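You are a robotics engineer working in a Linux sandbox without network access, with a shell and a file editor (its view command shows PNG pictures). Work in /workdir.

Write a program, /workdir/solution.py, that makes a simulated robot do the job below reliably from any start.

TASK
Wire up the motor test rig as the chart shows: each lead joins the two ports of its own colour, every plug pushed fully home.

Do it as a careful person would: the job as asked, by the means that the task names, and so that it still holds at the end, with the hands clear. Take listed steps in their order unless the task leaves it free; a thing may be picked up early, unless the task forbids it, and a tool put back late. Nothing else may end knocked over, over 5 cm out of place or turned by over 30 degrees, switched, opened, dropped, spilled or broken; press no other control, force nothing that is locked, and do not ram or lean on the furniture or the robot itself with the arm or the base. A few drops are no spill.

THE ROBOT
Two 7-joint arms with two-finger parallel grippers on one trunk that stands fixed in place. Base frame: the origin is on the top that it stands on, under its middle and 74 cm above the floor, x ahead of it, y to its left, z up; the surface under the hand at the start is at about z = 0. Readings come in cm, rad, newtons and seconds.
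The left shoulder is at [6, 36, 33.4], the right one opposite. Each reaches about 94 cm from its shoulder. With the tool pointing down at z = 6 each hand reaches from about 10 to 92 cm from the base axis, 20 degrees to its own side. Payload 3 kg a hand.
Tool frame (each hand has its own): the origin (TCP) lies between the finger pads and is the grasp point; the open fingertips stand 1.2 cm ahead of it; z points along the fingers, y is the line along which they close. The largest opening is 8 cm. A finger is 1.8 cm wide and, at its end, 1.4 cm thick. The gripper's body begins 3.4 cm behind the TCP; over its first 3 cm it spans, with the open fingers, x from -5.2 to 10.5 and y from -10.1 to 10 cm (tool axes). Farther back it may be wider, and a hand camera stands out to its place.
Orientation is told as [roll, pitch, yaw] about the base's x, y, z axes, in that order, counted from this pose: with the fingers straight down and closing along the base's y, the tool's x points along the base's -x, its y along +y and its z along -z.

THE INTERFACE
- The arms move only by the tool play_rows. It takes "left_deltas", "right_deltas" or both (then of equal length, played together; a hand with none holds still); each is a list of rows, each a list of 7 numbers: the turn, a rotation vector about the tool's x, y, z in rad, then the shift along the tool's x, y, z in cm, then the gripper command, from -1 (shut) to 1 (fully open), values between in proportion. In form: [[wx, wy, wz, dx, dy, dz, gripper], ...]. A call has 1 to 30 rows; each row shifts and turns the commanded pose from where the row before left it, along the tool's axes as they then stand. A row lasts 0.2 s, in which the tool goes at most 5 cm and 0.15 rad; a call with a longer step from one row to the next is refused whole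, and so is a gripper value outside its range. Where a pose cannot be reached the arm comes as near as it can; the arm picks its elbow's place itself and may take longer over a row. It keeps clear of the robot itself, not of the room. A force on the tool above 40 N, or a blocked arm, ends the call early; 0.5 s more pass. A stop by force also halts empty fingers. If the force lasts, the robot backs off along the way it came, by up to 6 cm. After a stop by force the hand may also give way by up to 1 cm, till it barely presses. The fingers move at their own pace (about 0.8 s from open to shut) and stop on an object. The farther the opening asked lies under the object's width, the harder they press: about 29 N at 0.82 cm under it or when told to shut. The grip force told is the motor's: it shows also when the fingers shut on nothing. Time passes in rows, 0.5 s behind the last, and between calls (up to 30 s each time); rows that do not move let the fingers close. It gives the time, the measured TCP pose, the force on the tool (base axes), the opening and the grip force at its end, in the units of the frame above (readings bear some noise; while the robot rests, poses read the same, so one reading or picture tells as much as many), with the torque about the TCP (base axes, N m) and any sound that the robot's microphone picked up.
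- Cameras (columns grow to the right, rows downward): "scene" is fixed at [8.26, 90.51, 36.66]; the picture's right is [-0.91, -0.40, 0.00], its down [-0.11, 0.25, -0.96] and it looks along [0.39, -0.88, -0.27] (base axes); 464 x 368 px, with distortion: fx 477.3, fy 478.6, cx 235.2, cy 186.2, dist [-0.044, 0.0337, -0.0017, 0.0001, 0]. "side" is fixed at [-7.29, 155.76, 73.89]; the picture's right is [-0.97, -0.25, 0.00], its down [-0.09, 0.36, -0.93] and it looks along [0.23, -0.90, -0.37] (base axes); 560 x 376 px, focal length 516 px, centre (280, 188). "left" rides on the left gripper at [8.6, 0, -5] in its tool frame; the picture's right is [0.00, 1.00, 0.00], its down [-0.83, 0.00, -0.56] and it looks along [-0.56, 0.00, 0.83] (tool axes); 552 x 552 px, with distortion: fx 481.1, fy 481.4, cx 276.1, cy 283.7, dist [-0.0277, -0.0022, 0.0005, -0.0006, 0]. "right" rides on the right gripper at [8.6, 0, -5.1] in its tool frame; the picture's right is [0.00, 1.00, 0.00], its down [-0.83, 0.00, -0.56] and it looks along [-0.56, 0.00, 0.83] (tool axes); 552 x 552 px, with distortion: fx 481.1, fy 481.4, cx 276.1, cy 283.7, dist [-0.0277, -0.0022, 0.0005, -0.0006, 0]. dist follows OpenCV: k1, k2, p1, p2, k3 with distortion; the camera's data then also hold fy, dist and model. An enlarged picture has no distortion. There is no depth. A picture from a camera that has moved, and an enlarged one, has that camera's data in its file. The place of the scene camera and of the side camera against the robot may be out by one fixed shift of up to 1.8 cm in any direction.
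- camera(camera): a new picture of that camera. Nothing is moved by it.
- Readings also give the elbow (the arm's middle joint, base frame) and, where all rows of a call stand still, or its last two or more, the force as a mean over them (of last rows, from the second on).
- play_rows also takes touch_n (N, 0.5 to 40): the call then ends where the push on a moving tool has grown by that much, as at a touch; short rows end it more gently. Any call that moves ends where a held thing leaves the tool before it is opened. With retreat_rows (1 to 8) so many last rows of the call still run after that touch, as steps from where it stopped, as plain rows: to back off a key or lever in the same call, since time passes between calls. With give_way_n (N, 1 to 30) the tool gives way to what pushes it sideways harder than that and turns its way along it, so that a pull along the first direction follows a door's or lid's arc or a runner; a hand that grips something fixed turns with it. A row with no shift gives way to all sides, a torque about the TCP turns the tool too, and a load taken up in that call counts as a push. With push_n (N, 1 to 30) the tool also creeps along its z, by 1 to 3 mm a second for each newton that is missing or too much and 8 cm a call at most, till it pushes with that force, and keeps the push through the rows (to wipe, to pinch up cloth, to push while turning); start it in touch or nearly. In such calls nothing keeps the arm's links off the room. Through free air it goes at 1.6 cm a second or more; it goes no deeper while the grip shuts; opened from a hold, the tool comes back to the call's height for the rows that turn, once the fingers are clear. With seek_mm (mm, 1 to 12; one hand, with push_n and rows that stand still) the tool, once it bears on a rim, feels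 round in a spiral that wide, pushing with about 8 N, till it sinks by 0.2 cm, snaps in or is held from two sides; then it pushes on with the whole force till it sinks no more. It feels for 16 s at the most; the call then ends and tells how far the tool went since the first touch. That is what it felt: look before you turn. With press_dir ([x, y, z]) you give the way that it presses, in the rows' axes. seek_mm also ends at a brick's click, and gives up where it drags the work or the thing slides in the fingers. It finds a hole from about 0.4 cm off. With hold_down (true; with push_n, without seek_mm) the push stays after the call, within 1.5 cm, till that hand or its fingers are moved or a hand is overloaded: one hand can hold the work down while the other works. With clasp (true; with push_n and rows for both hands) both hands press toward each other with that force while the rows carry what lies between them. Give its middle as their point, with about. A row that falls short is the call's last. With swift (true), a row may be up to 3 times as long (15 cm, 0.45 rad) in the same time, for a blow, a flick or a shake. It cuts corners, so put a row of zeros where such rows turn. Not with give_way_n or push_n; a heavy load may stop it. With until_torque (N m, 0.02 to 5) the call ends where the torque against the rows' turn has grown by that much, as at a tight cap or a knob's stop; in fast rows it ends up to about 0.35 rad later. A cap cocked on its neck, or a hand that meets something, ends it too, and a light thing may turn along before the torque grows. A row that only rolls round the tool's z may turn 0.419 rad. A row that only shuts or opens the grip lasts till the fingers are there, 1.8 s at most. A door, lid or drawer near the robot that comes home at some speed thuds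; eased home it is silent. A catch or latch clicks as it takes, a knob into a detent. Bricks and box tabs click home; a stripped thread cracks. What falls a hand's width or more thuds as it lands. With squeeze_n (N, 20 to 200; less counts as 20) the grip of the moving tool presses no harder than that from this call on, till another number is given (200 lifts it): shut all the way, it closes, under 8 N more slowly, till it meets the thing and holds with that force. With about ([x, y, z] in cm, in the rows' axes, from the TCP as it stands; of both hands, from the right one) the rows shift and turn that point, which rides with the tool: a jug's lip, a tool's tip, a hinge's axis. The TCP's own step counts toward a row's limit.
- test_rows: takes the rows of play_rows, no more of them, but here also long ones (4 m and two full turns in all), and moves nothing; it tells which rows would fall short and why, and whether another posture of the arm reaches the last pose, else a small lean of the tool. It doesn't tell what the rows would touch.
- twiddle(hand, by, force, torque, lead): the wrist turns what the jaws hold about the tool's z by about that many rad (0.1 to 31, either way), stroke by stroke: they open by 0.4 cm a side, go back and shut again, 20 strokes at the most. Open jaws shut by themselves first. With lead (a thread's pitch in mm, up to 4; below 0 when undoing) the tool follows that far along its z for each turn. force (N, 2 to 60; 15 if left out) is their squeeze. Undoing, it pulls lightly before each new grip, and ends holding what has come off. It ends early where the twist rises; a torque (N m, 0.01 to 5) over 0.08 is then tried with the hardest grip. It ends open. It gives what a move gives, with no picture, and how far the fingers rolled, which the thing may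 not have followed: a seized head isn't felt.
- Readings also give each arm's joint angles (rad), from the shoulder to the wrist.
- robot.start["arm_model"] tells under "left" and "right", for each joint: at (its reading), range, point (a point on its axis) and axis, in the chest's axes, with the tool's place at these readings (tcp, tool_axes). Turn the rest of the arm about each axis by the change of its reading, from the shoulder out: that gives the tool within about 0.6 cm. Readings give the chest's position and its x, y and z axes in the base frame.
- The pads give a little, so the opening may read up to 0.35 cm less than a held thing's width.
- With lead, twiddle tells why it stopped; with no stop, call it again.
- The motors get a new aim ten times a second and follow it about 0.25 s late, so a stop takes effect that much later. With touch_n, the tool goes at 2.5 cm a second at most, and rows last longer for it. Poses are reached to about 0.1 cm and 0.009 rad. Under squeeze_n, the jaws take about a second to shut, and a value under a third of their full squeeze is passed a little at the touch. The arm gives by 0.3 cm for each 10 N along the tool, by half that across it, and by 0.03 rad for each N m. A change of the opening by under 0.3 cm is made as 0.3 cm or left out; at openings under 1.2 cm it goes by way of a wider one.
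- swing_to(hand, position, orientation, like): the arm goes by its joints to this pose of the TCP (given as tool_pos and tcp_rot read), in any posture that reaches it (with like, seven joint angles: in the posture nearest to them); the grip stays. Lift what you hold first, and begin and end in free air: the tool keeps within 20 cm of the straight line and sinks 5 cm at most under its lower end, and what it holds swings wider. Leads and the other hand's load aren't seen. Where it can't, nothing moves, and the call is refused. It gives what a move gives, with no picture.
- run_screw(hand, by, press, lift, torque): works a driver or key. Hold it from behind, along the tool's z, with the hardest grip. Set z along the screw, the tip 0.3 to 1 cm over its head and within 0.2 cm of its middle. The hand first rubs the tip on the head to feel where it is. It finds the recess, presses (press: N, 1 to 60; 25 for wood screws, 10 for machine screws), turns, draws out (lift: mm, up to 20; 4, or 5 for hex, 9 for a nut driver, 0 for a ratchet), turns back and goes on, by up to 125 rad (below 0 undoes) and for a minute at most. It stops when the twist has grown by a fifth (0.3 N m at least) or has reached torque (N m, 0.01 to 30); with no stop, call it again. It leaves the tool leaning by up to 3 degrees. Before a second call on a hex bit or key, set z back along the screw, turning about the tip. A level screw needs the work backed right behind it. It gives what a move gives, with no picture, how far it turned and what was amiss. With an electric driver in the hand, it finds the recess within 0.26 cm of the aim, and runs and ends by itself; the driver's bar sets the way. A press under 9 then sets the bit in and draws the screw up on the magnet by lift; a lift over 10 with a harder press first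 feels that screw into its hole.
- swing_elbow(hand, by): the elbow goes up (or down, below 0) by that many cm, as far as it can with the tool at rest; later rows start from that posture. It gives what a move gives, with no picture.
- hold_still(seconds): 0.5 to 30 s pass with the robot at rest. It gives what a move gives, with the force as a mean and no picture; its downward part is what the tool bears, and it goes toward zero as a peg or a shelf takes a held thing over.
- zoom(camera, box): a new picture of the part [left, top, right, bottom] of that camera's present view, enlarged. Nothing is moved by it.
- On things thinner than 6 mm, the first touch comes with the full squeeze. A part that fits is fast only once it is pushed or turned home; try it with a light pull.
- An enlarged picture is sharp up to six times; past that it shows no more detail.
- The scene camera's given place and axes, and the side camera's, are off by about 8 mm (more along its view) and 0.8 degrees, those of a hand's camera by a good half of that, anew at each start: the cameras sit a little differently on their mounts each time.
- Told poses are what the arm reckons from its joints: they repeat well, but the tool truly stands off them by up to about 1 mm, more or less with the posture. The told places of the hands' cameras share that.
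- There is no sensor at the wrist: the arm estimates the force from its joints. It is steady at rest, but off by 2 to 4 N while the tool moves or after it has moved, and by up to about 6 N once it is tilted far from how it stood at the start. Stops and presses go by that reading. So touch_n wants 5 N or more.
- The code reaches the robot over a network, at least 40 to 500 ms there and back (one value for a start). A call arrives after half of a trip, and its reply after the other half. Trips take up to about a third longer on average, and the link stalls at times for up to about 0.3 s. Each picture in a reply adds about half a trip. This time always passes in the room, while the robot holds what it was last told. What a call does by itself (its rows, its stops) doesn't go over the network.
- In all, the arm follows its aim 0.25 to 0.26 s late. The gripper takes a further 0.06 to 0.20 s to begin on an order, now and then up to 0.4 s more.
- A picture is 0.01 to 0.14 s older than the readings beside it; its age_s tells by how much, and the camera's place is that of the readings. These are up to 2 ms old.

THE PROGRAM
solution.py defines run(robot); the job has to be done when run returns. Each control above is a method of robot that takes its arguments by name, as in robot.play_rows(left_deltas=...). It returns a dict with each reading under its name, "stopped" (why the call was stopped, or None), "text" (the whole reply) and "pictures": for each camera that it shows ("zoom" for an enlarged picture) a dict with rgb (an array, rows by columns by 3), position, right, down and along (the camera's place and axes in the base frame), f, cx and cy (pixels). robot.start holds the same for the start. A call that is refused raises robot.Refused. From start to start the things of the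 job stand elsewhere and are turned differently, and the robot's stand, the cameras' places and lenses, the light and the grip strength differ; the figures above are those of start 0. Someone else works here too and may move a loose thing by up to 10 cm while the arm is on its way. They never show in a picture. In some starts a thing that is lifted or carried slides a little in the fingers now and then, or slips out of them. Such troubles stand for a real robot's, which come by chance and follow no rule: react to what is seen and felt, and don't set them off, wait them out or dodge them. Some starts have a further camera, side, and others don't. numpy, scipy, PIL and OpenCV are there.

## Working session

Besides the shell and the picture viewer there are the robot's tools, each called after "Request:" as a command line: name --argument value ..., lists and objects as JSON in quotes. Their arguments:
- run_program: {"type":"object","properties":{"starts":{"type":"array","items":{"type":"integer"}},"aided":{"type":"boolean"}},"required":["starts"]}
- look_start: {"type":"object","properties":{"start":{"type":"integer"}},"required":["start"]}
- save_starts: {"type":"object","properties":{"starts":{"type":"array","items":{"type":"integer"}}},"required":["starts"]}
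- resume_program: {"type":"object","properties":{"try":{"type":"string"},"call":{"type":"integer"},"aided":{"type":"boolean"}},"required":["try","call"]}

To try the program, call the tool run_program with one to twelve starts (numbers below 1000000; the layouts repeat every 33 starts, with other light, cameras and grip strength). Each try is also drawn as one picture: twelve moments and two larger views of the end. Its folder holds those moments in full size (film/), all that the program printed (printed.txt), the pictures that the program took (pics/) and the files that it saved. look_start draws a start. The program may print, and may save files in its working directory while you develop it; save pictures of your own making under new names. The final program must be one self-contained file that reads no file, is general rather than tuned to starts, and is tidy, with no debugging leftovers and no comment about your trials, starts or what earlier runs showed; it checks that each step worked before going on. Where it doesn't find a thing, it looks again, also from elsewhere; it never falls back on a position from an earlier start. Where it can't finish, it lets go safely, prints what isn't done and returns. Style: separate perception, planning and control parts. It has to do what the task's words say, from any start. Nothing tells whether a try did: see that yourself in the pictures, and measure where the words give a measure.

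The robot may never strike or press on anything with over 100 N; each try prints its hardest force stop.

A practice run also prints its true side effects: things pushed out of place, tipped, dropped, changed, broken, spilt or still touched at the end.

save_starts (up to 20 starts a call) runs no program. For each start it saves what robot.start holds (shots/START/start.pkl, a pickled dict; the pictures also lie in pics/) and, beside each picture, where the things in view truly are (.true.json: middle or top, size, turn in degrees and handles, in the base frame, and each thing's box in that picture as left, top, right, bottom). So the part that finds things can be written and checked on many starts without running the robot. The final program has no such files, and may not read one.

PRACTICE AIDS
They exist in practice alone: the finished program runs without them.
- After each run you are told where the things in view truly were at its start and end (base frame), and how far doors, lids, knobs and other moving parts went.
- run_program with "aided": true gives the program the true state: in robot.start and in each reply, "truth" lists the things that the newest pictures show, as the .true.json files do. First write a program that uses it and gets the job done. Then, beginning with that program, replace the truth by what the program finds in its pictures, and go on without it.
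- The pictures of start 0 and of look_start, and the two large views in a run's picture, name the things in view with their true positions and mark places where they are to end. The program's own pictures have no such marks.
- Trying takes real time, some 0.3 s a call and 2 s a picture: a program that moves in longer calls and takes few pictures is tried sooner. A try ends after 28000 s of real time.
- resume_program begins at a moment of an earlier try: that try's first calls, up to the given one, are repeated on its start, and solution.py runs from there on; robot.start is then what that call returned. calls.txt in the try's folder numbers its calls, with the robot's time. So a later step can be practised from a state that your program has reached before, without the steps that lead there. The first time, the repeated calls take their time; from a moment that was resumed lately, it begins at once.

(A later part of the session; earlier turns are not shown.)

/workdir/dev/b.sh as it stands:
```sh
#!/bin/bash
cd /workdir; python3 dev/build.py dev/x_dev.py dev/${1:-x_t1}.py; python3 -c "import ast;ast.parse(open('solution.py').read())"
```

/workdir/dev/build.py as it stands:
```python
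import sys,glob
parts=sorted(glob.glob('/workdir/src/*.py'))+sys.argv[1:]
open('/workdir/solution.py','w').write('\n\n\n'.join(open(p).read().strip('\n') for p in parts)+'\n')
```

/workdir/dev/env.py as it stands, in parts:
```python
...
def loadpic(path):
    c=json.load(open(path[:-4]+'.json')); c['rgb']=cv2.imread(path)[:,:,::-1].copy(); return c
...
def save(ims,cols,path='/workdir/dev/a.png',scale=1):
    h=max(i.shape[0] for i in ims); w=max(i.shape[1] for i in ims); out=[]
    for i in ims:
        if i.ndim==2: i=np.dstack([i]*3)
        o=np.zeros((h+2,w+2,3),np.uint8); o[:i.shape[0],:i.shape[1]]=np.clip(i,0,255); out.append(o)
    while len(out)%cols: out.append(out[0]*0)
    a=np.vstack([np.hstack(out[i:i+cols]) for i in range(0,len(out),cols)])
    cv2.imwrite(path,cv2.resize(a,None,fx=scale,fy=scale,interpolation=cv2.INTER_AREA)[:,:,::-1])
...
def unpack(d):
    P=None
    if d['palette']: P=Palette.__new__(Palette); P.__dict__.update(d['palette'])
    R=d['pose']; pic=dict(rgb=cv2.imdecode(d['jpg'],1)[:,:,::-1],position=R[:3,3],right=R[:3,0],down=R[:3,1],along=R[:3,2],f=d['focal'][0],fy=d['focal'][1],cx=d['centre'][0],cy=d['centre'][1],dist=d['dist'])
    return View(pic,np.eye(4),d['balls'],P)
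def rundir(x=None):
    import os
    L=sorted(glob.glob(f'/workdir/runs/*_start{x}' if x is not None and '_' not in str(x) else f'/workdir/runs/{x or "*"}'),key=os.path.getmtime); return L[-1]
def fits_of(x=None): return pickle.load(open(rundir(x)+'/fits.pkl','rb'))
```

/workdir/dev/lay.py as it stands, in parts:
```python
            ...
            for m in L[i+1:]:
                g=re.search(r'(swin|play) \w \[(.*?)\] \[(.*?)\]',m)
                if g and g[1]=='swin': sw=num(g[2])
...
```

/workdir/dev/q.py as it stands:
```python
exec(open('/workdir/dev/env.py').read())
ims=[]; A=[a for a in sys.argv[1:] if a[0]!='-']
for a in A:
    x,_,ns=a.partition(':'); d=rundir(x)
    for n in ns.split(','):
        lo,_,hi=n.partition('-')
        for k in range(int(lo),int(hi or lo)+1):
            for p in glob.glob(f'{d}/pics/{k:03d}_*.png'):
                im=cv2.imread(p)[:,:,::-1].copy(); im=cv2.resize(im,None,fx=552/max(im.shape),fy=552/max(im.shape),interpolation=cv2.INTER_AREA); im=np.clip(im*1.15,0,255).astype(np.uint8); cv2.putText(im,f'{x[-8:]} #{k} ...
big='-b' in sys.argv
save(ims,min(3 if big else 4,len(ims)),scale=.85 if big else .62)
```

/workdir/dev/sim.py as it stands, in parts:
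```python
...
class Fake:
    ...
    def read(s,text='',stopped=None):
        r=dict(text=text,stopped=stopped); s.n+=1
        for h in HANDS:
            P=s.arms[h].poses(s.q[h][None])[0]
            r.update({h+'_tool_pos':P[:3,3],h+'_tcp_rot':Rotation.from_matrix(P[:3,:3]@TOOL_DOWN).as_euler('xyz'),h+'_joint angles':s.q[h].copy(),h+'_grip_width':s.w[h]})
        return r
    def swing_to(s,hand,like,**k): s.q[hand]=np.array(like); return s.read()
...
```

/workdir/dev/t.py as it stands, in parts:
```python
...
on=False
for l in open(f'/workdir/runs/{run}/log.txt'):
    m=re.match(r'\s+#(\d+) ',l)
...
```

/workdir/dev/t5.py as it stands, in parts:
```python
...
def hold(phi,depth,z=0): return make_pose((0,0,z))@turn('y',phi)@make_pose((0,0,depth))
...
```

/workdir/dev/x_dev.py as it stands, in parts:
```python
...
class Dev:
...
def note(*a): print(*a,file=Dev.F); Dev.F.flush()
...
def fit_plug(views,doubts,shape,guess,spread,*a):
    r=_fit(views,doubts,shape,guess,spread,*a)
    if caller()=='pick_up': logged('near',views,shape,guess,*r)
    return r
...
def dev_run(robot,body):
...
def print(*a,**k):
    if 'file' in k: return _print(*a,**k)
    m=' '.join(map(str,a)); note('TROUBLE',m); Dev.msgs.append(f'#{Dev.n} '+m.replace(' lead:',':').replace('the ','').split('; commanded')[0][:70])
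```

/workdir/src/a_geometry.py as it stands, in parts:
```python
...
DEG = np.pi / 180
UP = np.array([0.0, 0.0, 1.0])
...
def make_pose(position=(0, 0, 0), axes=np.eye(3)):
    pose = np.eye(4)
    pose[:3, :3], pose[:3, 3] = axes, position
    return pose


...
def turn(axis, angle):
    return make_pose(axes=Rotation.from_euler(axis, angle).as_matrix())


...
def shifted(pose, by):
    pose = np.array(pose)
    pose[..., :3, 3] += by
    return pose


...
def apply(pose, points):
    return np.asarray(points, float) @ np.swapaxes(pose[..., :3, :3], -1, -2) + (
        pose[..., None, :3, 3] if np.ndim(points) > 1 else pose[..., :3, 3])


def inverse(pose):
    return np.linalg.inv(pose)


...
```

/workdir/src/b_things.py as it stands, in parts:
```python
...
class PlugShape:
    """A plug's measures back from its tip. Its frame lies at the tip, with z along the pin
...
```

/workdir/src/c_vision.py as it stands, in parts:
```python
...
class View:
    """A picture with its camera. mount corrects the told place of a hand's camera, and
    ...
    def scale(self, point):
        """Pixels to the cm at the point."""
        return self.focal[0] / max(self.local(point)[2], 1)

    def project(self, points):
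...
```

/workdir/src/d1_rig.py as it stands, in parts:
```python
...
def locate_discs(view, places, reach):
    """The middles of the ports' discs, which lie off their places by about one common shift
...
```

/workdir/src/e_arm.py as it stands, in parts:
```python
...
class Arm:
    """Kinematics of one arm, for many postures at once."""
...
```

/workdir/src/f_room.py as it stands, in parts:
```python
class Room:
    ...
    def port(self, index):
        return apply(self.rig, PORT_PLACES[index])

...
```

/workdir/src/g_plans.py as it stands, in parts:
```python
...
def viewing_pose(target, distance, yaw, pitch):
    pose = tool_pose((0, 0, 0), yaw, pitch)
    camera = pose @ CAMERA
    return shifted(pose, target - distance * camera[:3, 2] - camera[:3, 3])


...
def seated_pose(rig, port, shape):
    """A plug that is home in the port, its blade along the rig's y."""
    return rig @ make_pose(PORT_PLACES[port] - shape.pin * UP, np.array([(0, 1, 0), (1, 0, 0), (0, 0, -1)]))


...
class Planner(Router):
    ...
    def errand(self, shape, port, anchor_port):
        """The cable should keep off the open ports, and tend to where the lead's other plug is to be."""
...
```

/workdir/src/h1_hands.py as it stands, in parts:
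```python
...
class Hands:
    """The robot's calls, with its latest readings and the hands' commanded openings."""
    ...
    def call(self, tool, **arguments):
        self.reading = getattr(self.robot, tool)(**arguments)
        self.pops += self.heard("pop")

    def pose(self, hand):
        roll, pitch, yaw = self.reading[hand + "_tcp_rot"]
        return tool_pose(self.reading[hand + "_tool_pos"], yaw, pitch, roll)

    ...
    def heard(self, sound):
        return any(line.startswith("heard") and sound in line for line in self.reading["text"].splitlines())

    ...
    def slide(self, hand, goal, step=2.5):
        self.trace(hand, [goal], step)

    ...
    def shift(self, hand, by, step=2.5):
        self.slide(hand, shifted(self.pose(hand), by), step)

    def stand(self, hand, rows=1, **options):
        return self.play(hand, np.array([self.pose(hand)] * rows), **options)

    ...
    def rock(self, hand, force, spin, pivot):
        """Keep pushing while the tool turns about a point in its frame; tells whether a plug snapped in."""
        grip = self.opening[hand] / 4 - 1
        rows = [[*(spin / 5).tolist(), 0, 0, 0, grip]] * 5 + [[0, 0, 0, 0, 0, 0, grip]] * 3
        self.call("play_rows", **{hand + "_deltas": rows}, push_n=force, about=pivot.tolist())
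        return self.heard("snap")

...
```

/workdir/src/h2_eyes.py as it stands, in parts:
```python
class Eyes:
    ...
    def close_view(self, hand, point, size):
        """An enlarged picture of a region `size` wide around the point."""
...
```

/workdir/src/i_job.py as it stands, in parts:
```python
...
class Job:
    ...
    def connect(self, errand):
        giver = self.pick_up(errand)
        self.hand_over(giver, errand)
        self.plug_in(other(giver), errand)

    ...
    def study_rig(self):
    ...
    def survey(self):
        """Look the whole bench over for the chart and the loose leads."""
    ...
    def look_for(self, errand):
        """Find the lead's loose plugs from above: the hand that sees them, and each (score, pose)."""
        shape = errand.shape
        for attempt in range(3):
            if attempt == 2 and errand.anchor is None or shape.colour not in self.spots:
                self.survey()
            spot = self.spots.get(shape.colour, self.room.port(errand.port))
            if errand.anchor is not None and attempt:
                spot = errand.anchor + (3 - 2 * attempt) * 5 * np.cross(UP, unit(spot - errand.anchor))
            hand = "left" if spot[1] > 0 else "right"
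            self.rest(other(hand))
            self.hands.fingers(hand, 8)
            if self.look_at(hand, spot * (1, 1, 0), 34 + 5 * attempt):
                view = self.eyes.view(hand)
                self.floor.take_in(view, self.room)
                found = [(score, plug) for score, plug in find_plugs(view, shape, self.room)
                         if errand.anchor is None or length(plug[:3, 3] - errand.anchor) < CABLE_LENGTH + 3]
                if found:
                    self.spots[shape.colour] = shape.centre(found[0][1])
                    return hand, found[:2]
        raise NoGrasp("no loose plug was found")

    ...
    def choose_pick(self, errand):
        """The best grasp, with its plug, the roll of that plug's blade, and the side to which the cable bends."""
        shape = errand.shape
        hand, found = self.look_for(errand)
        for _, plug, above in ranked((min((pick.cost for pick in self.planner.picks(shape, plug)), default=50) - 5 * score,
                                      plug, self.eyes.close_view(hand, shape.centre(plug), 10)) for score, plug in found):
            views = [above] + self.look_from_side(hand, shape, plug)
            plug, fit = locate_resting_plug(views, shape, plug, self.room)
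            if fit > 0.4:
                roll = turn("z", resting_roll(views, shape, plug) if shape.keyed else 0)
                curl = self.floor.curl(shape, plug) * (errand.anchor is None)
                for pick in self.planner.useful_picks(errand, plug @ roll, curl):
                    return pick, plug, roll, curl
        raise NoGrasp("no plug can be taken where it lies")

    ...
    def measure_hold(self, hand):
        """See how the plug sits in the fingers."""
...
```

```bash
cd /workdir && cat > dev/ng.py <<'E'
exec(open('/workdir/dev/env.py').read())
import re
ims=[]
for x in sys.argv[1:]:
    d=rundir(x); cam=None; last=''
    for l in open(d+'/log.txt'):
        m=re.match(r'\s+#(\d+) camera',l)
        if m: cam=int(m[1])
        if l.startswith('> choose_pick'): tag=l.split()[2]
        if 'fit' in l and ' rest ' in l: last=l; c=np.array(re.search(r'\[(.*?)\]',l)[1].split(),float)
        if l.startswith('TROUBLE') and ('no plug can' in l or 'no loose' in l):
            p=glob.glob(f'{d}/pics/{cam:03d}_*.png')[0]; pic=loadpic(p); v=View(pic); u=np.clip(v.project(c),140,412).astype(int)
            im=cv2.resize(pic['rgb'][u[1]-140:u[1]+140,u[0]-140:u[0]+140],(340,340)); im=np.clip(im*1.15,0,255).astype(np.uint8)
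            q=(v.project(c)-u+140)*340/280; cv2.circle(im,q.astype(int).tolist(),25,(255,0,255),1)
            cv2.putText(im,f'{x[-2:]} #{cam} {tag}',(5,18),0,.55,(255,255,255),2); ims.append(im); print(x,cam,tag,c,re.search(r'slope \S+',last)[0])
save(ims,4)
E
python3 dev/ng.py 0 2 5 8 9
```

```text
Traceback (most recent call last):
  File "/workdir/dev/ng.py", line 12, in <module>
    p=glob.glob(f'{d}/pics/{cam:03d}_*.png')[0]; pic=loadpic(p); v=View(pic); u=np.clip(v.project(c),140,412).astype(int)
      ~~~~~~~~~~~~~~~~~~~~~~~~~~~~~~~~~~~~~~^^^
IndexError: list index out of range
```

View /workdir/dev/a.png

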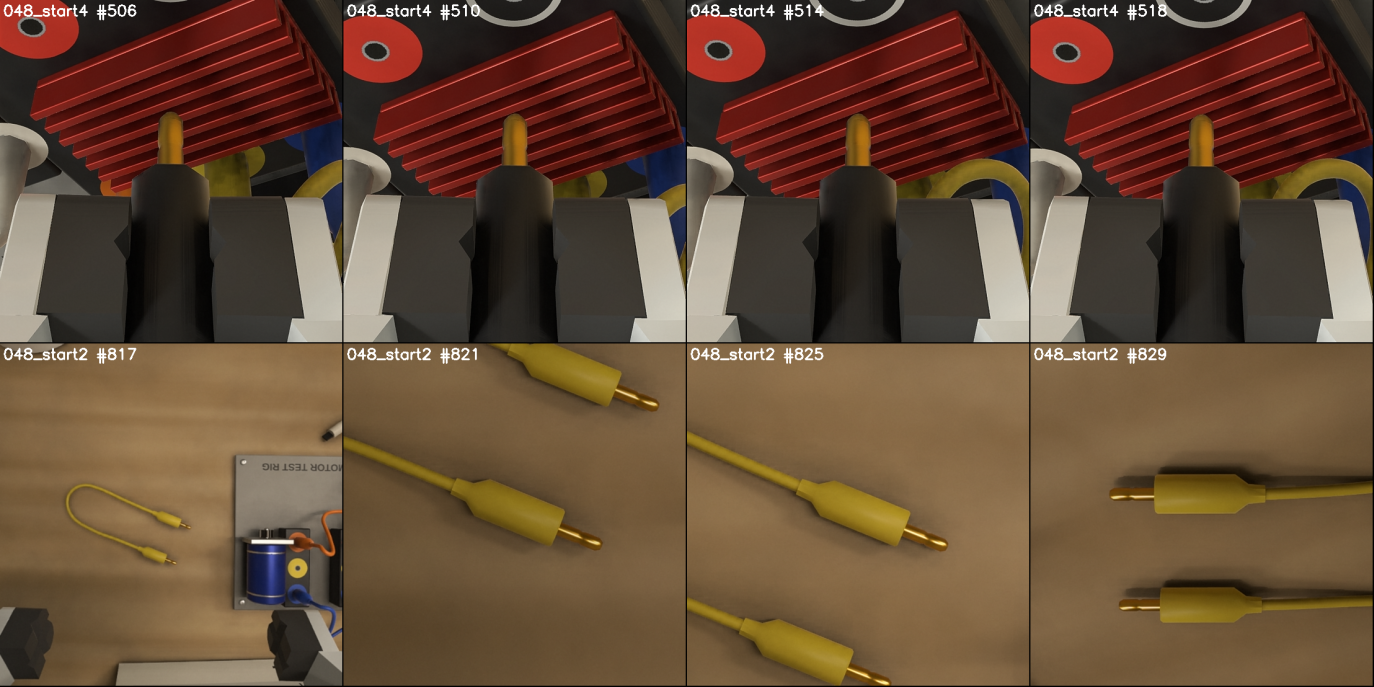

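```bash
cd /workdir && ls runs/048_start0/pics/*.png | sed 's/.*\///' | sed -n '4,16p;$p' | tr '\n' ' '; echo; grep -E '#[0-9]+ (camera|zoom)' runs/048_start0/log.txt | awk '{print $1}' | sed -n '1,12p;$p' | tr '\n' ' '; echo; grep -c REFUSED runs/048_start0/log.txt; head -12 runs/048_start0/calls.txt | cut -c1-100
```

```text
000_side.png 007_left.png 010_left.png 012_left.png 014_left.png 017_left.png 019_left.png 021_left.png 026_right.png 029_right.png 031_right.png 033_right.png 036_right.png 876_zoom.png 
#6 #8 #10 #12 #14 #16 #18 #22 #24 #26 #28 #30 #815 
1
1 1.3 s play_rows
2 2.1 s play_rows
3 4.5 s swing_to
4 6.3 s swing_to
5 9.0 s swing_to
6 9.1 s camera
7 11.7 s swing_to
8 11.8 s camera
9 13.7 s swing_to
10 13.8 s camera
11 15.7 s swing_to
12 15.8 s camera
```

```bash
cd /workdir && cat >> dev/env.py <<'E'
def picmap(d):
    import os,re
    P=sorted((p for p in glob.glob(d+'/pics/*.png') if not os.path.basename(p).startswith('000_')),key=lambda p:int(os.path.basename(p).split('_')[0]))
    N=[int(m[1]) for l in open(d+'/log.txt') if (m:=re.match(r'\s+#(\d+) (camera|zoom)',l)) and 'REFUSED' not in l]
    return dict(zip(N,P[len(P)-len(N):]))
E
sed -i "s|x,_,ns=a.partition(':'); d=rundir(x)|x,_,ns=a.partition(':'); d=rundir(x); PM=picmap(d)|; s|for p in glob.glob(f'{d}/pics/{k:03d}_\*.png'):|for p in [PM[k]] if k in PM else []:|" dev/q.py
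sed -i "s|p=glob.glob(f'{d}/pics/{cam:03d}_\*.png')\[0\]|p=picmap(d)[cam]|" dev/ng.py; python3 dev/ng.py 0 2 5 8 9
```

```text
0 359 blue>3 [25.66 -7.92  1.46] slope -36
0 432 yellow>1 [31.77 -9.67  1.03] slope 1
0 510 yellow>4 [37.28 -1.95  1.05] slope 0
2 279 white>8 [24.95 -0.38  1.8 ] slope -31
2 327 white>8 [21.71  4.49  0.6 ] slope 0
2 495 orange>5 [ 26.21 -12.26   0.58] slope 0
2 935 black>6 [39.56 -1.04  2.61] slope -19
5 240 orange>5 [ 35.42 -20.46   0.55] slope 0
5 593 black>6 [35.06  6.29  3.09] slope -1
5 698 black>6 [24.4   3.3   0.57] slope 0
8 352 orange>5 [ 37.99 -11.69   0.85] slope 21
8 618 yellow>4 [ 34.13 -11.14   1.05] slope 0
8 695 yellow>4 [35.5  -3.71  5.07] slope -13
9 270 orange>5 [38.33 -0.57  1.11] slope 2
9 297 orange>5 [32.98  1.81  1.05] slope 0
9 324 orange>5 [36.42 -0.17  1.06] slope 0
9 453 blue>0 [ 45.2  -21.72   0.53] slope 0
9 775 red>7 [15.43 20.03  0.55] slope 0
```

View /workdir/dev/a.png

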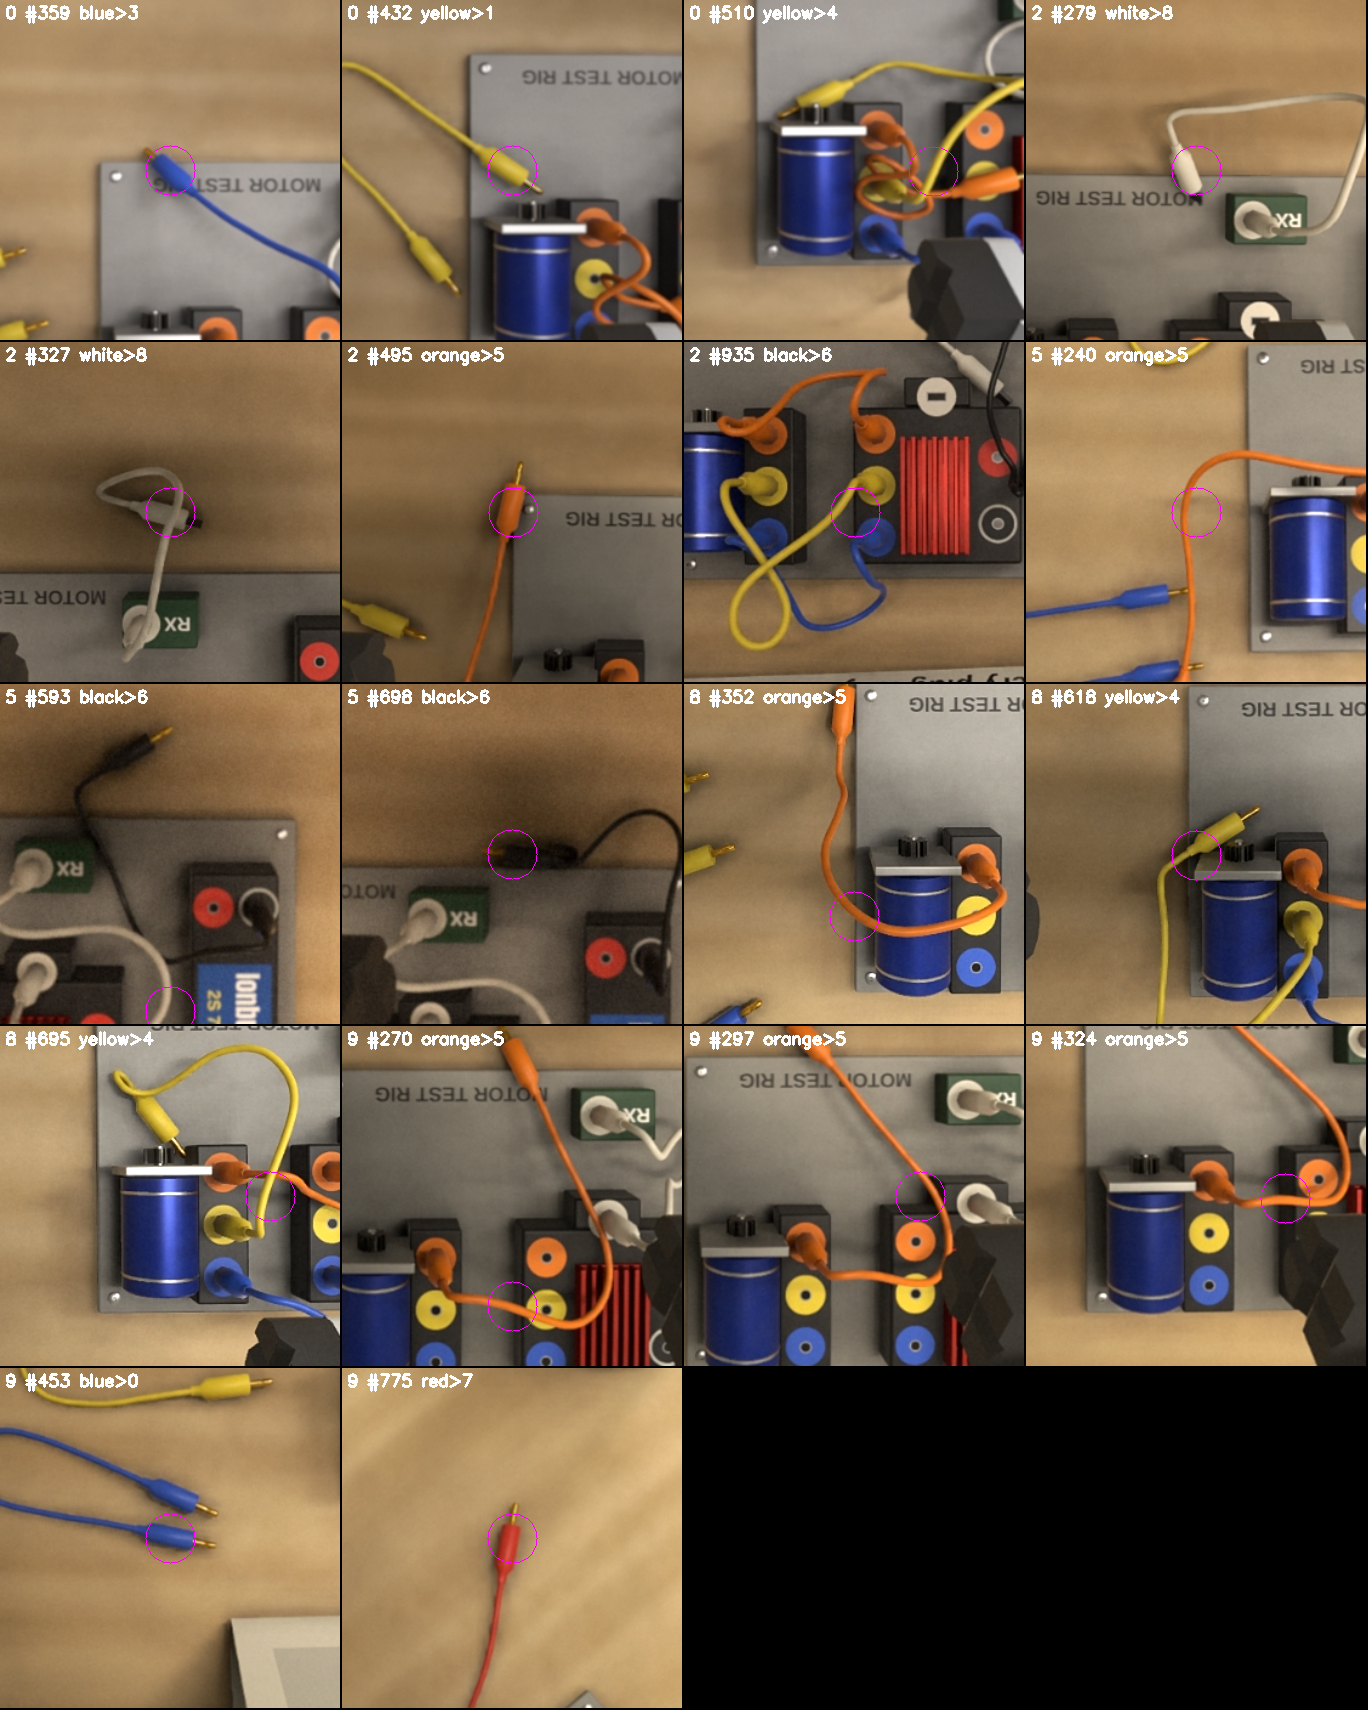

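```bash
cd /workdir && cat > dev/pr.py <<'E'
import sys,re,glob,os
for d in sorted(glob.glob(f'/workdir/runs/{sys.argv[1]}')):
    out=[];cur=None
    for l in open(d+'/log.txt'):
        if m:=re.search(r'fit \d+ hold \w+ tip \[(.*?)\] tilt \[\s*(-?\d+)',l): tip=float(m[1].split()[2]); tilt=m[2]
        if l.startswith('> push_pin_home'): w=l.split(); cur=[w[2][0]+' '+w[3]]; out.append(cur)
        if "'seek_mm': 4" in l:
            p,r=re.findall(r'\[(.*?)\]',l)[:2]; z=float(p.split()[2]); port=int(cur[0].split('>')[1]); top=2.96 if port>9 else 2.65
            cur.append((f'y{r.split()[2]} ' if len(cur)==1 else '')+f't{tilt}:{z-tip-top+1.38:.2f}'+('*' if 'snap' in l.split('}')[1] else ''))
    print(os.path.basename(d),' | '.join(' '.join(c) for c in out if len(sys.argv)<3 or re.search(sys.argv[2],c[0]) or len(c)>2))
E
python3 dev/pr.py '048*' .
```

```text
048_start0 r orange>2 y90 t4:-0.25* | r orange>5 y90 t2:-0.41* | r blue>0 y165 t3:-0.25* | l blue>0 y60 t3:-0.95* | r blue>3 y0 t-2:-0.06* | r yellow>1 y-180 t0:-0.28* | l yellow>1 y-180 t0:-0.04 t2:-0.24 t2:0.11 t4:0.20 t5:0.60 | r yellow>1 y-135 t3:-0.48 t-3:-0.45* | r black>11 y30 t-2:-0.34* | r black>6 y45 t2:-0.01* | r red>10 y90 t5:-0.32* | l red>7 y45 t4:0.15*
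048_start2 r orange>2 y90 t2:-0.07* | l orange>2 y-90 t2:-0.23* | r orange>5 y-180 t3:0.13* | r blue>0 y165 t2:-0.09* | r blue>3 y0 t-2:0.06* | r yellow>1 y-15 t3:-0.15* | l yellow>4 y0 t3:0.10* | r black>11 y30 t2:-0.05* | r black>6 y-121 t2:0.22 t2:0.40 t3:0.48 t3:0.16 t4:0.16 | l black>6 y46 t3:0.25 | r red>10 y89 t4:-0.00* | r red>7 y149 t2:0.14*
048_start4 r orange>2 y90 t4:-0.22* | l orange>5 y-105 t4:-0.23* | r blue>0 y-165 t1:-0.23* | l blue>3 y1 t-0:0.09* | r yellow>1 y-151 t3:-0.33* | l yellow>4 y-14 t1:0.05* | r black>11 y89 t3:-0.32* | r black>6 y-120 t4:0.41 t2:0.46 t2:0.43 t2:0.40 t7:0.77 | l black>6 y-135 t-2:-0.18* | r red>10 y120 t4:-0.09* | l red>7 y-135 t3:0.07*
048_start5 r orange>2 y105 t3:0.16* | l orange>2 y-90 t3:0.29* | l orange>5 y179 t3:0.14* | r blue>0 y-149 t3:0.09* | l blue>3 y0 t2:0.08* | r yellow>1 y-150 t2:0.08* | r yellow>4 y0 t3:0.15* | l black>11 y-20 t1:0.17 t8:1.27 t14:1.42 | l black>11 y-136 t3:0.10* | r black>11 y136 t3:0.84 t-15:0.83 t-18:1.07 t-20:-0.07 t-11:-0.08 | l black>11 y-152 t3:0.78 t0:0.56 t-1:-0.07* | l red>10 y134 t5:0.10* | l red>7 y-120 t3:0.14*
048_start8 r orange>2 y90 t4:-0.26* | l orange>2 y-89 t4:-0.29* | r orange>5 y-180 t1:-0.02* | r blue>0 y0 t3:-0.32* | l blue>3 y0 t3:-0.02* | r yellow>1 y-45 t-0:-0.25* | r yellow>4 y0 t2:0.18 t2:0.18 t2:0.59 t3:0.25 t3:0.21 | l yellow>1 y180 t3:3.55 | r yellow>1 y-165 t-0:-0.18* | r black>11 y75 t-2:-0.24* | l black>6 y-134 t-2:0.04* | r red>10 y120 t5:0.01* | l red>7 y45 t2:0.08*
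048_start9 r orange>2 y90 t-1:-0.24* | l orange>2 y-90 t-1:0.02* | l orange>2 y-90 t-1:0.01* | l orange>2 y-90 t-1:-0.01* | r orange>5 y89 t1:-0.02* | r yellow>1 y150 t3:-0.11* | l yellow>4 y0 t3:0.11* | r black>11 y14 t4:0.57 t7:0.11* | r black>6 y-120 t1:0.05* | l red>10 y140 t4:1.46 t14:0.96 t19:0.99 | r red>10 y120 t6:0.09* | r red>10 y75 t6:-0.21* | l red>7 y45 t1:0.27 t1:0.11*
```

```bash
cd /workdir && cat > dev/x_e7.py <<'E'
def shot(robot,cam,p,size):
    v=View(robot.camera(camera=cam)['pictures'][cam]); c=v.project(np.array(p,float)); h=v.scale(np.array(p,float))*size/2
    return cv2.resize(robot.zoom(camera=cam,box=[int(x) for x in np.r_[c-h,c+h]])['pictures']['zoom']['rgb'],(450,450))
def run(robot):
    H=Hands(robot); H.opening['right']=0; P=(39.8,6.9,4.5); ims=[shot(robot,'scene',P,14),shot(robot,'left',P,14)]
    arm=Arm(robot.start,'left') if 'arm_model' in robot.start else None
    for yaw,pitch in ((-90,-25),(-50,-25),(-20,-25)):
        T=viewing_pose(np.array(P),33,yaw*DEG,pitch*DEG)
        try:
            robot.swing_to(hand='left',position=T[:3,3].tolist(),orientation=[0,pitch*DEG,yaw*DEG]); ims.append(shot(robot,'left',P,12))
        except robot.Refused as e: print(str(e)[:100])
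    ims+=[0*ims[0]]*(6-len(ims))
    cv2.imwrite('exp.png',np.vstack([np.hstack(ims[:3]),np.hstack(ims[3:])])[:,:,::-1])
E
python3 dev/build.py dev/x_e7.py; sed -n 500,506p runs/048_start4/calls.txt
```

```text
500 893.1 s zoom
501 895.1 s swing_to
502 899.7 s play_rows
503 904.2 s play_rows
504 905.9 s play_rows
505 906.1 s zoom
506 911.0 s play_rows
```

Request:
resume_program --try "048_start4" --call 503

```text
start 4: the program ran to its end; ended at 914 s after 13 calls; force stops 1, the hardest at 40 N; side effects: black lead b is still touched; black lead is still touched; picture: runs/049_start4/film.png
truly, at the start (base frame, cm): red lead middle [39.4, 29.4, 0.3]; red plug middle [40.5, 21.6, 0.6], turned -153.0 degrees; red plug middle [44.6, 23.4, 0.6], turned -153.0 degrees; black lead middle [31.4, 32.9, 0.3]; black plug middle [29.5, 25.1, 0.6], turned -176.0 degrees; black plug middle [33.9, 25.3, 0.6], turned -175.0 degrees; blue lead middle [55.3, -20.6, 0.3]; blue plug middle [50.1, -14.4, 0.6], turned -154.0 degrees; blue plug middle [54.1, -12.6, 0.6], turned -154.0 degrees; yellow lead middle [39.1, -27.3, 0.3]; yellow plug middle [33.7, -21.5, 0.6], turned -152.0 degrees; yellow plug middle [37.6, -19.5, 0.6], turned -152.0 degrees; orange lead middle [22.4, -19.0, 0.3]; orange plug middle [18.3, -12.2, 0.6], turned -163.0 degrees; orange plug middle [22.6, -11.1, 0.6], turned -163.0 degrees; white lead middle [18.7, 20.8, 0.3]
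truly, at the end (base frame, cm): red lead middle [39.4, 29.4, 0.3]; red plug middle [40.5, 21.6, 0.6], turned -155.0 degrees; red plug middle [44.6, 23.4, 0.6], turned -154.0 degrees; black lead middle [34.8, 11.7, 6.1]; black plug middle [29.2, 15.5, 4.0], turned -90.0 degrees; black plug middle [39.9, 7.1, 4.3], turned -76.0 degrees; blue lead middle [43.6, -1.4, 8.6]; blue plug middle [40.5, -5.6, 3.7], turned -30.0 degrees; blue plug middle [40.5, 0.3, 3.7], turned -179.0 degrees; yellow lead middle [39.2, 0.1, 7.3]; yellow plug middle [37.7, -5.6, 3.7], turned 20.0 degrees; yellow plug middle [37.7, 0.3, 3.7], turned 166.0 degrees; orange lead middle [37.9, -2.9, 5.1]; orange plug middle [34.9, -5.6, 3.7], turned -92.0 degrees; orange plug middle [34.9, 0.3, 3.7], turned 73.0 degrees; white lead middle [30.3, 6.6, 7.6]
```

View /workdir/runs/049_start4/exp.png

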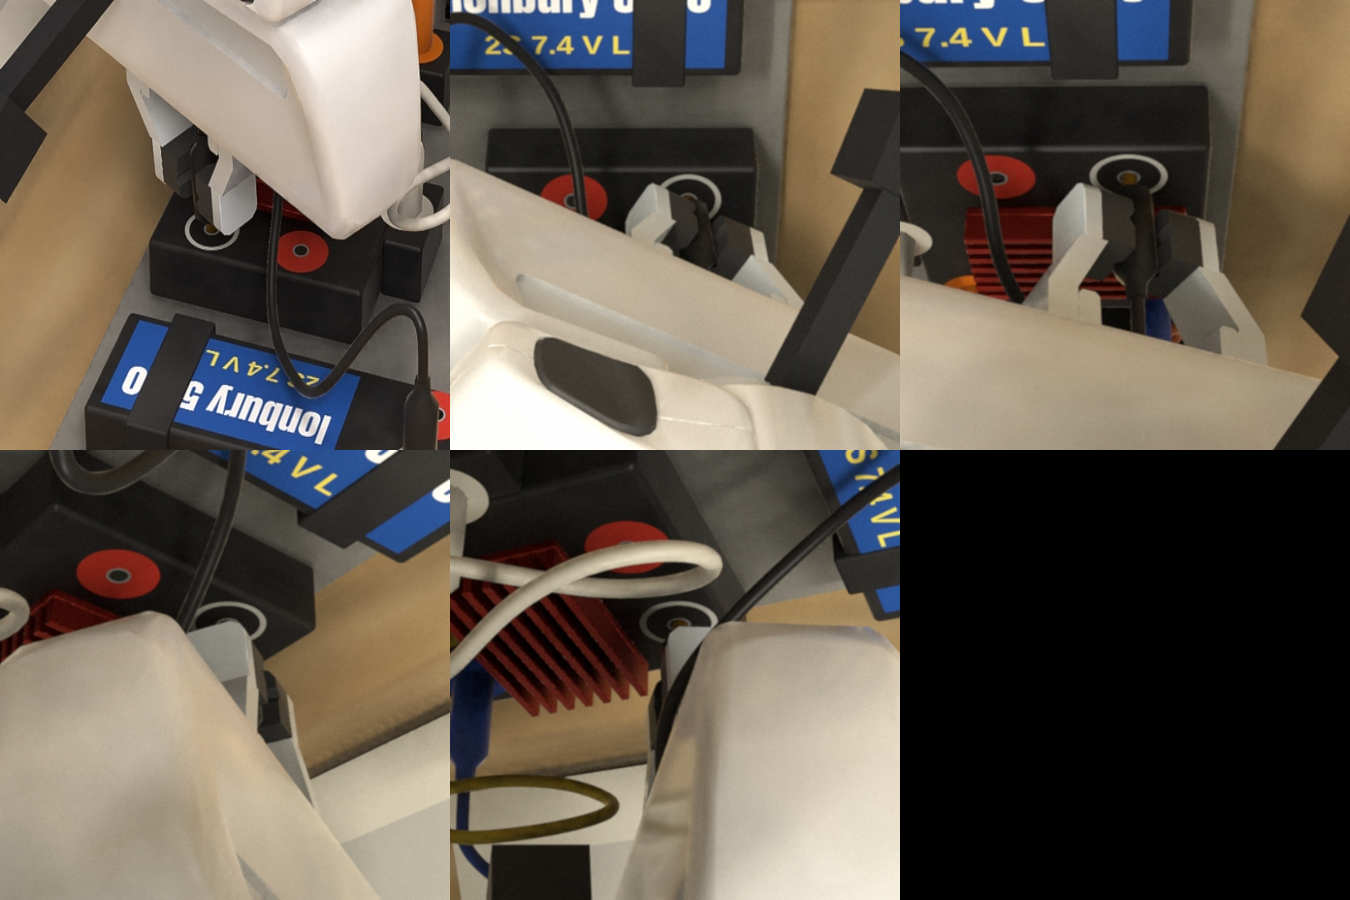

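```bash
cd /workdir && cat > dev/x_e7.py <<'E'
def run(robot):
    H=Hands(robot); H.opening['right']=0; tip=np.array([0,0,3.0]); leaning=np.zeros(3)
    for lean in np.array([(0,0,0),(0,4,0),(0,-4,0),(3,0,0),(-3,0,0),(0,8,0),(0,-8,0),(0,0,0)])*DEG:
        s=H.rock('right',28,lean-leaning,tip); leaning=lean
        print(np.round(lean/DEG),H.reading['right_tool_pos'],np.round(np.array(H.reading['right_tcp_rot'])/DEG,1),np.round(H.reading['right_ft_force']),s)
        if s: break
E
python3 dev/build.py dev/x_e7.py
cat > dev/bias.py <<'E'
exec(open('/workdir/dev/env.py').read())
R={}
for x in '024589':
    for f in fits_of('048_start'+x):
        if f['kind']!='near' or f['colour']=='white' or abs(f['pose'][2,2])>.01: continue
        v=unpack(f['views'][0]); sh=PlugShape(f['colour']); P=f['pose']; eye=apply(inverse(P),v.place)
        if eye[2]>-3: continue
        u=v.project(apply(P,(0,0,-sh.pin-1.6))); t=v.project(P[:3,3]); yy,xx=np.mgrid[:v.depth.shape[0],:v.depth.shape[1]]
        v.depth[((xx-u[0])*(t-u)[0]+(yy-u[1])*(t-u)[1])<0]=0
        p,fit=fit_plug([v],[.03],sh,P,(.25,.1,.25,.01,.1)); d=inverse(P)@p
        R.setdefault(f['colour'],[]).append(round(d[0,2]*np.sign(eye[0])/DEG,1))
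        #print(x,f['colour'],eye,d[:3,3],d[:2,2]/DEG,fit)
print(R)
E
python3 dev/bias.py; for c in orange blue yellow black red; do echo -n "$c: "; cat runs/048*/log.txt | grep -A4 -B0 '^> hand_over' >/dev/null; cat runs/048*/log.txt | awk -v c=$c '/^> hand_over/{f=1} /fit [0-9]+ hold/{if(f&&$4==c){s=$0;sub(/.*tilt \[ */,"",s);sub(/\..*/,"",s);printf "%s ",s};f=0}'; echo; done
```

```text
{'black': [np.float64(2.6), np.float64(1.2), np.float64(1.2)], 'red': [np.float64(0.7), np.float64(0.8), np.float64(0.9)], 'yellow': [np.float64(-5.6)]}
orange: 4 2 2 3 4 4 3 3 4 1 -1 1 
blue: 3 -2 2 -2 1 -0 3 2 3 3 
yellow: 0 3 3 3 3 1 2 3 -0 2 -0 3 3 
black: -2 2 2 2 3 3 4 -2 1 3 3 -2 -2 4 1 
red: 5 4 4 2 4 3 5 3 5 2 4 6 1 
```

Request:
resume_program --try "048_start4" --call 503

```text
start 4: the program ran to its end; ended at 915 s after 5 calls; force stops 0; side effects: black lead b is still touched; black lead is still touched; white lead is still touched; picture: runs/050_start4/film.png
truly, at the start (base frame, cm): red lead middle [39.4, 29.4, 0.3]; red plug middle [40.5, 21.6, 0.6], turned -153.0 degrees; red plug middle [44.6, 23.4, 0.6], turned -153.0 degrees; black lead middle [31.4, 32.9, 0.3]; black plug middle [29.5, 25.1, 0.6], turned -176.0 degrees; black plug middle [33.9, 25.3, 0.6], turned -175.0 degrees; blue lead middle [55.3, -20.6, 0.3]; blue plug middle [50.1, -14.4, 0.6], turned -154.0 degrees; blue plug middle [54.1, -12.6, 0.6], turned -154.0 degrees; yellow lead middle [39.1, -27.3, 0.3]; yellow plug middle [33.7, -21.5, 0.6], turned -152.0 degrees; yellow plug middle [37.6, -19.5, 0.6], turned -152.0 degrees; orange lead middle [22.4, -19.0, 0.3]; orange plug middle [18.3, -12.2, 0.6], turned -163.0 degrees; orange plug middle [22.6,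 -11.1, 0.6], turned -163.0 degrees; white lead middle [18.7, 20.8, 0.3]
truly, at the end (base frame, cm): red lead middle [39.4, 29.4, 0.3]; red plug middle [40.5, 21.6, 0.6], turned -155.0 degrees; red plug middle [44.6, 23.4, 0.6], turned -154.0 degrees; black lead middle [34.7, 11.9, 5.5]; black plug middle [29.2, 15.5, 4.0], turned -90.0 degrees; black plug middle [39.8, 7.0, 3.7], turned -75.0 degrees; orange plug middle [34.9, -5.6, 3.7], turned -92.0 degrees; orange plug middle [34.9, 0.3, 3.7], turned 73.0 degrees; white lead middle [30.3, 6.6, 7.5]; white plug middle [32.9, 3.6, 3.9], turned 94.0 degrees; white plug middle [27.4, 3.3, 3.4], turned 90.0 degrees; wiring chart middle [61.2, 13.9, 13.3], turned -92.0 degrees; slipper spring middle [31.5, 43.0, 0.7], turned -90.0 degrees; stripped gear middle [24.0, 43.0, 0.9], turned -90.0 degrees; scrap tray middle [43.5, 46.5, 1.1], turned -90.0 degrees; slipper spur gear middle [33.0, 51.5, 0.4], turned -90.0 degrees
[0. 0. 0.] [40.04, 7.29, 5.22] [ 1.000e-01 -4.000e+00 -1.201e+02] [-7. -6. 30.] False
[0. 4. 0.] [39.96, 7.16, 5.03] [ 1.000e-01  0.000e+00 -1.202e+02] [-4. -4. 28.] False
[ 0. -4.  0.] [40.07, 7.37, 4.7] [   0.    -8.  -120.2] [-8. -8. 31.] False
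[3. 0. 0.] [40.14, 7.28, 4.58] [  -2.8   -3.9 -120.1] [-8. -3. 30.] False
[-3.  0.  0.] [39.96, 7.36, 4.12] [   3.    -4.  -120.4] [-0. -3. 28.] True
```

```bash
cd /workdir && cat > dev/x_e7.py <<'E'
np.set_printoptions(suppress=True)
def run(robot):
    H=Hands(robot); H.opening['right']=0
    def show(t): print(t,H.reading['right_tool_pos'],np.round(np.array(H.reading['right_tcp_rot'])/DEG,1),np.round(H.reading['right_ft_force']),np.round(H.reading['right_moment'],2),H.heard('snap'),H.reading['stopped'])
    show('start')
    for i in range(3):
        try: H.stand('right',10,push_n=25,give_way_n=2); show('gw')
        except robot.Refused as e: print(e); break
        if H.heard('snap'): break
E
python3 dev/build.py dev/x_e7.py
```

```text
(no output)
```

Request:
resume_program --try "048_start4" --call 503

```text
start 4: the program ran to its end; ended at 911 s after 3 calls; force stops 0; side effects: black lead b is still touched; black lead is still touched; blue lead is still touched; picture: runs/051_start4/film.png
truly, at the start (base frame, cm): red lead middle [39.4, 29.4, 0.3]; red plug middle [40.5, 21.6, 0.6], turned -153.0 degrees; red plug middle [44.6, 23.4, 0.6], turned -153.0 degrees; black lead middle [31.4, 32.9, 0.3]; black plug middle [29.5, 25.1, 0.6], turned -176.0 degrees; black plug middle [33.9, 25.3, 0.6], turned -175.0 degrees; blue lead middle [55.3, -20.6, 0.3]; blue plug middle [50.1, -14.4, 0.6], turned -154.0 degrees; blue plug middle [54.1, -12.6, 0.6], turned -154.0 degrees; yellow lead middle [39.1, -27.3, 0.3]; yellow plug middle [33.7, -21.5, 0.6], turned -152.0 degrees; yellow plug middle [37.6, -19.5, 0.6], turned -152.0 degrees; orange lead middle [22.4, -19.0, 0.3]; orange plug middle [18.3, -12.2, 0.6], turned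 -163.0 degrees; orange plug middle [22.6, -11.1, 0.6], turned -163.0 degrees; white lead middle [18.7, 20.8, 0.3]
truly, at the end (base frame, cm): red lead middle [39.4, 29.4, 0.3]; red plug middle [40.5, 21.6, 0.6], turned -155.0 degrees; red plug middle [44.6, 23.4, 0.6], turned -154.0 degrees; black lead middle [34.7, 11.7, 6.1]; black plug middle [29.2, 15.5, 4.0], turned -90.0 degrees; black plug middle [39.9, 7.0, 4.2], turned -76.0 degrees; blue plug middle [40.5, 0.3, 3.7], turned -179.0 degrees; orange lead middle [37.9, -2.9, 5.1]; orange plug middle [34.9, -5.6, 3.7], turned -92.0 degrees; orange plug middle [34.9, 0.3, 3.7], turned 73.0 degrees; white lead middle [30.3, 6.6, 7.6]; white plug middle [32.9, 3.6, 3.9], turned 94.0 degrees; white plug middle [27.4, 3.3, 3.4], turned 90.0 degrees; wiring chart middle [61.2, 13.9, 13.3], turned -92.0 degrees; slipper spring middle [31.5, 43.0, 0.7], turned -90.0 degrees; stripped gear middle [24.0, 43.0, 0.9], turned -90.0 degrees
start [39.99, 7.21, 5.27] [   0.    -4.2 -120.1] [-2. -0.  4.] [-0.31 -0.07  0.06] False stopped in row 2 (right hand): it sank and bears again, or is held from two sides; the commanded pose is now the measured one
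gw [39.96, 7.17, 5.18] [   0.    -3.  -120.1] [ 1.  2. 24.] [-0.22  0.1  -0.05] False None
gw [39.95, 7.17, 5.16] [   0.    -3.  -120.1] [ 1.  2. 25.] [-0.24  0.12 -0.05] False None
gw [39.95, 7.17, 5.16] [   0.    -3.  -120.1] [ 1.  2. 25.] [-0.24  0.11 -0.06] False None
```

```bash
cd /workdir && cat > dev/x_e8.py <<'E'
def run(robot):
    out=[]
    def body(job):
        job.study_rig(); job.survey(); H=job.hands
        def probe(s,hand,errand,roll):
            load=s.loads[hand]; shape=errand.shape; seat=seated_pose(s.room.rig,errand.port,shape)@turn('z',roll)
            for ty,tx in ((0,0),(3,0),(-3,0),(6,0),(-6,0),(0,3),(0,-3),(0,0)):
                def tool(h): return shifted(seat,h*UP)@make_pose((0,0,-.7))@turn('y',ty*DEG)@turn('x',tx*DEG)@make_pose((0,0,.7))@inverse(load.hold)
                H.slide(hand,tool(4),1); s.measure_hold(hand); H.slide(hand,tool(3.9),1)
                place=s.room.port(errand.port); disc=locate_discs(s.eyes.close_view(hand,place,5),place[None],.2)[0]-place
                d=np.nan_to_num(disc); Dev.quiet=True; H.slide(hand,shifted(tool(1.6),d),.6); H.stand(hand,3); f0=np.array(H.reading[hand+'_ft_force']); L=[]; snap=False
                for h in (1.0,.7,.5,.35,.2,.05,-.1,-.25,-.4,-.55,-.7):
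                    goal=shifted(tool(h),d); prev=shifted(tool(L[-1][0] if L else 1.6),d); st=inverse(prev)@goal
                    H.call('play_rows',**{hand+'_deltas':[[0,0,0,*st[:3,3].round(5),-1]]+[[0,0,0,0,0,0,-1]]*2})
                    f=np.array(H.reading[hand+'_ft_force'])-f0; z=(H.pose(hand)@load.hold-seat)[2,3]; L.append((h,z,f@H.pose(hand)[:3,:3]))
                    snap=H.heard('snap')
                    if snap or f[2]>24 or H.reading['stopped']: break
                Dev.quiet=False
                out.append(f"{hand[0]} t{load.hold[0,2]/DEG:.0f} x{load.hold[0,3]:.2f} z{load.hold[2,3]:.2f} d{d[:2]} ({ty},{tx}) {'SNAP' if snap else 'no'} "+' '.join(f'{z:.2f}:{-f[2]:.0f}' for _,z,f in L)+f' lat{np.round(L[-1][2][:2])}')
                note('OUT',out[-1]); H.shift(hand,2.2*UP,.3)
            raise KeyboardInterrupt
        Job.push_pin_home=probe
        try: job.connect(job.errand('orange'))
        except KeyboardInterrupt: pass
    dev_run(robot,body)
E
dev/b.sh x_e8
```

```text
(no output)
```

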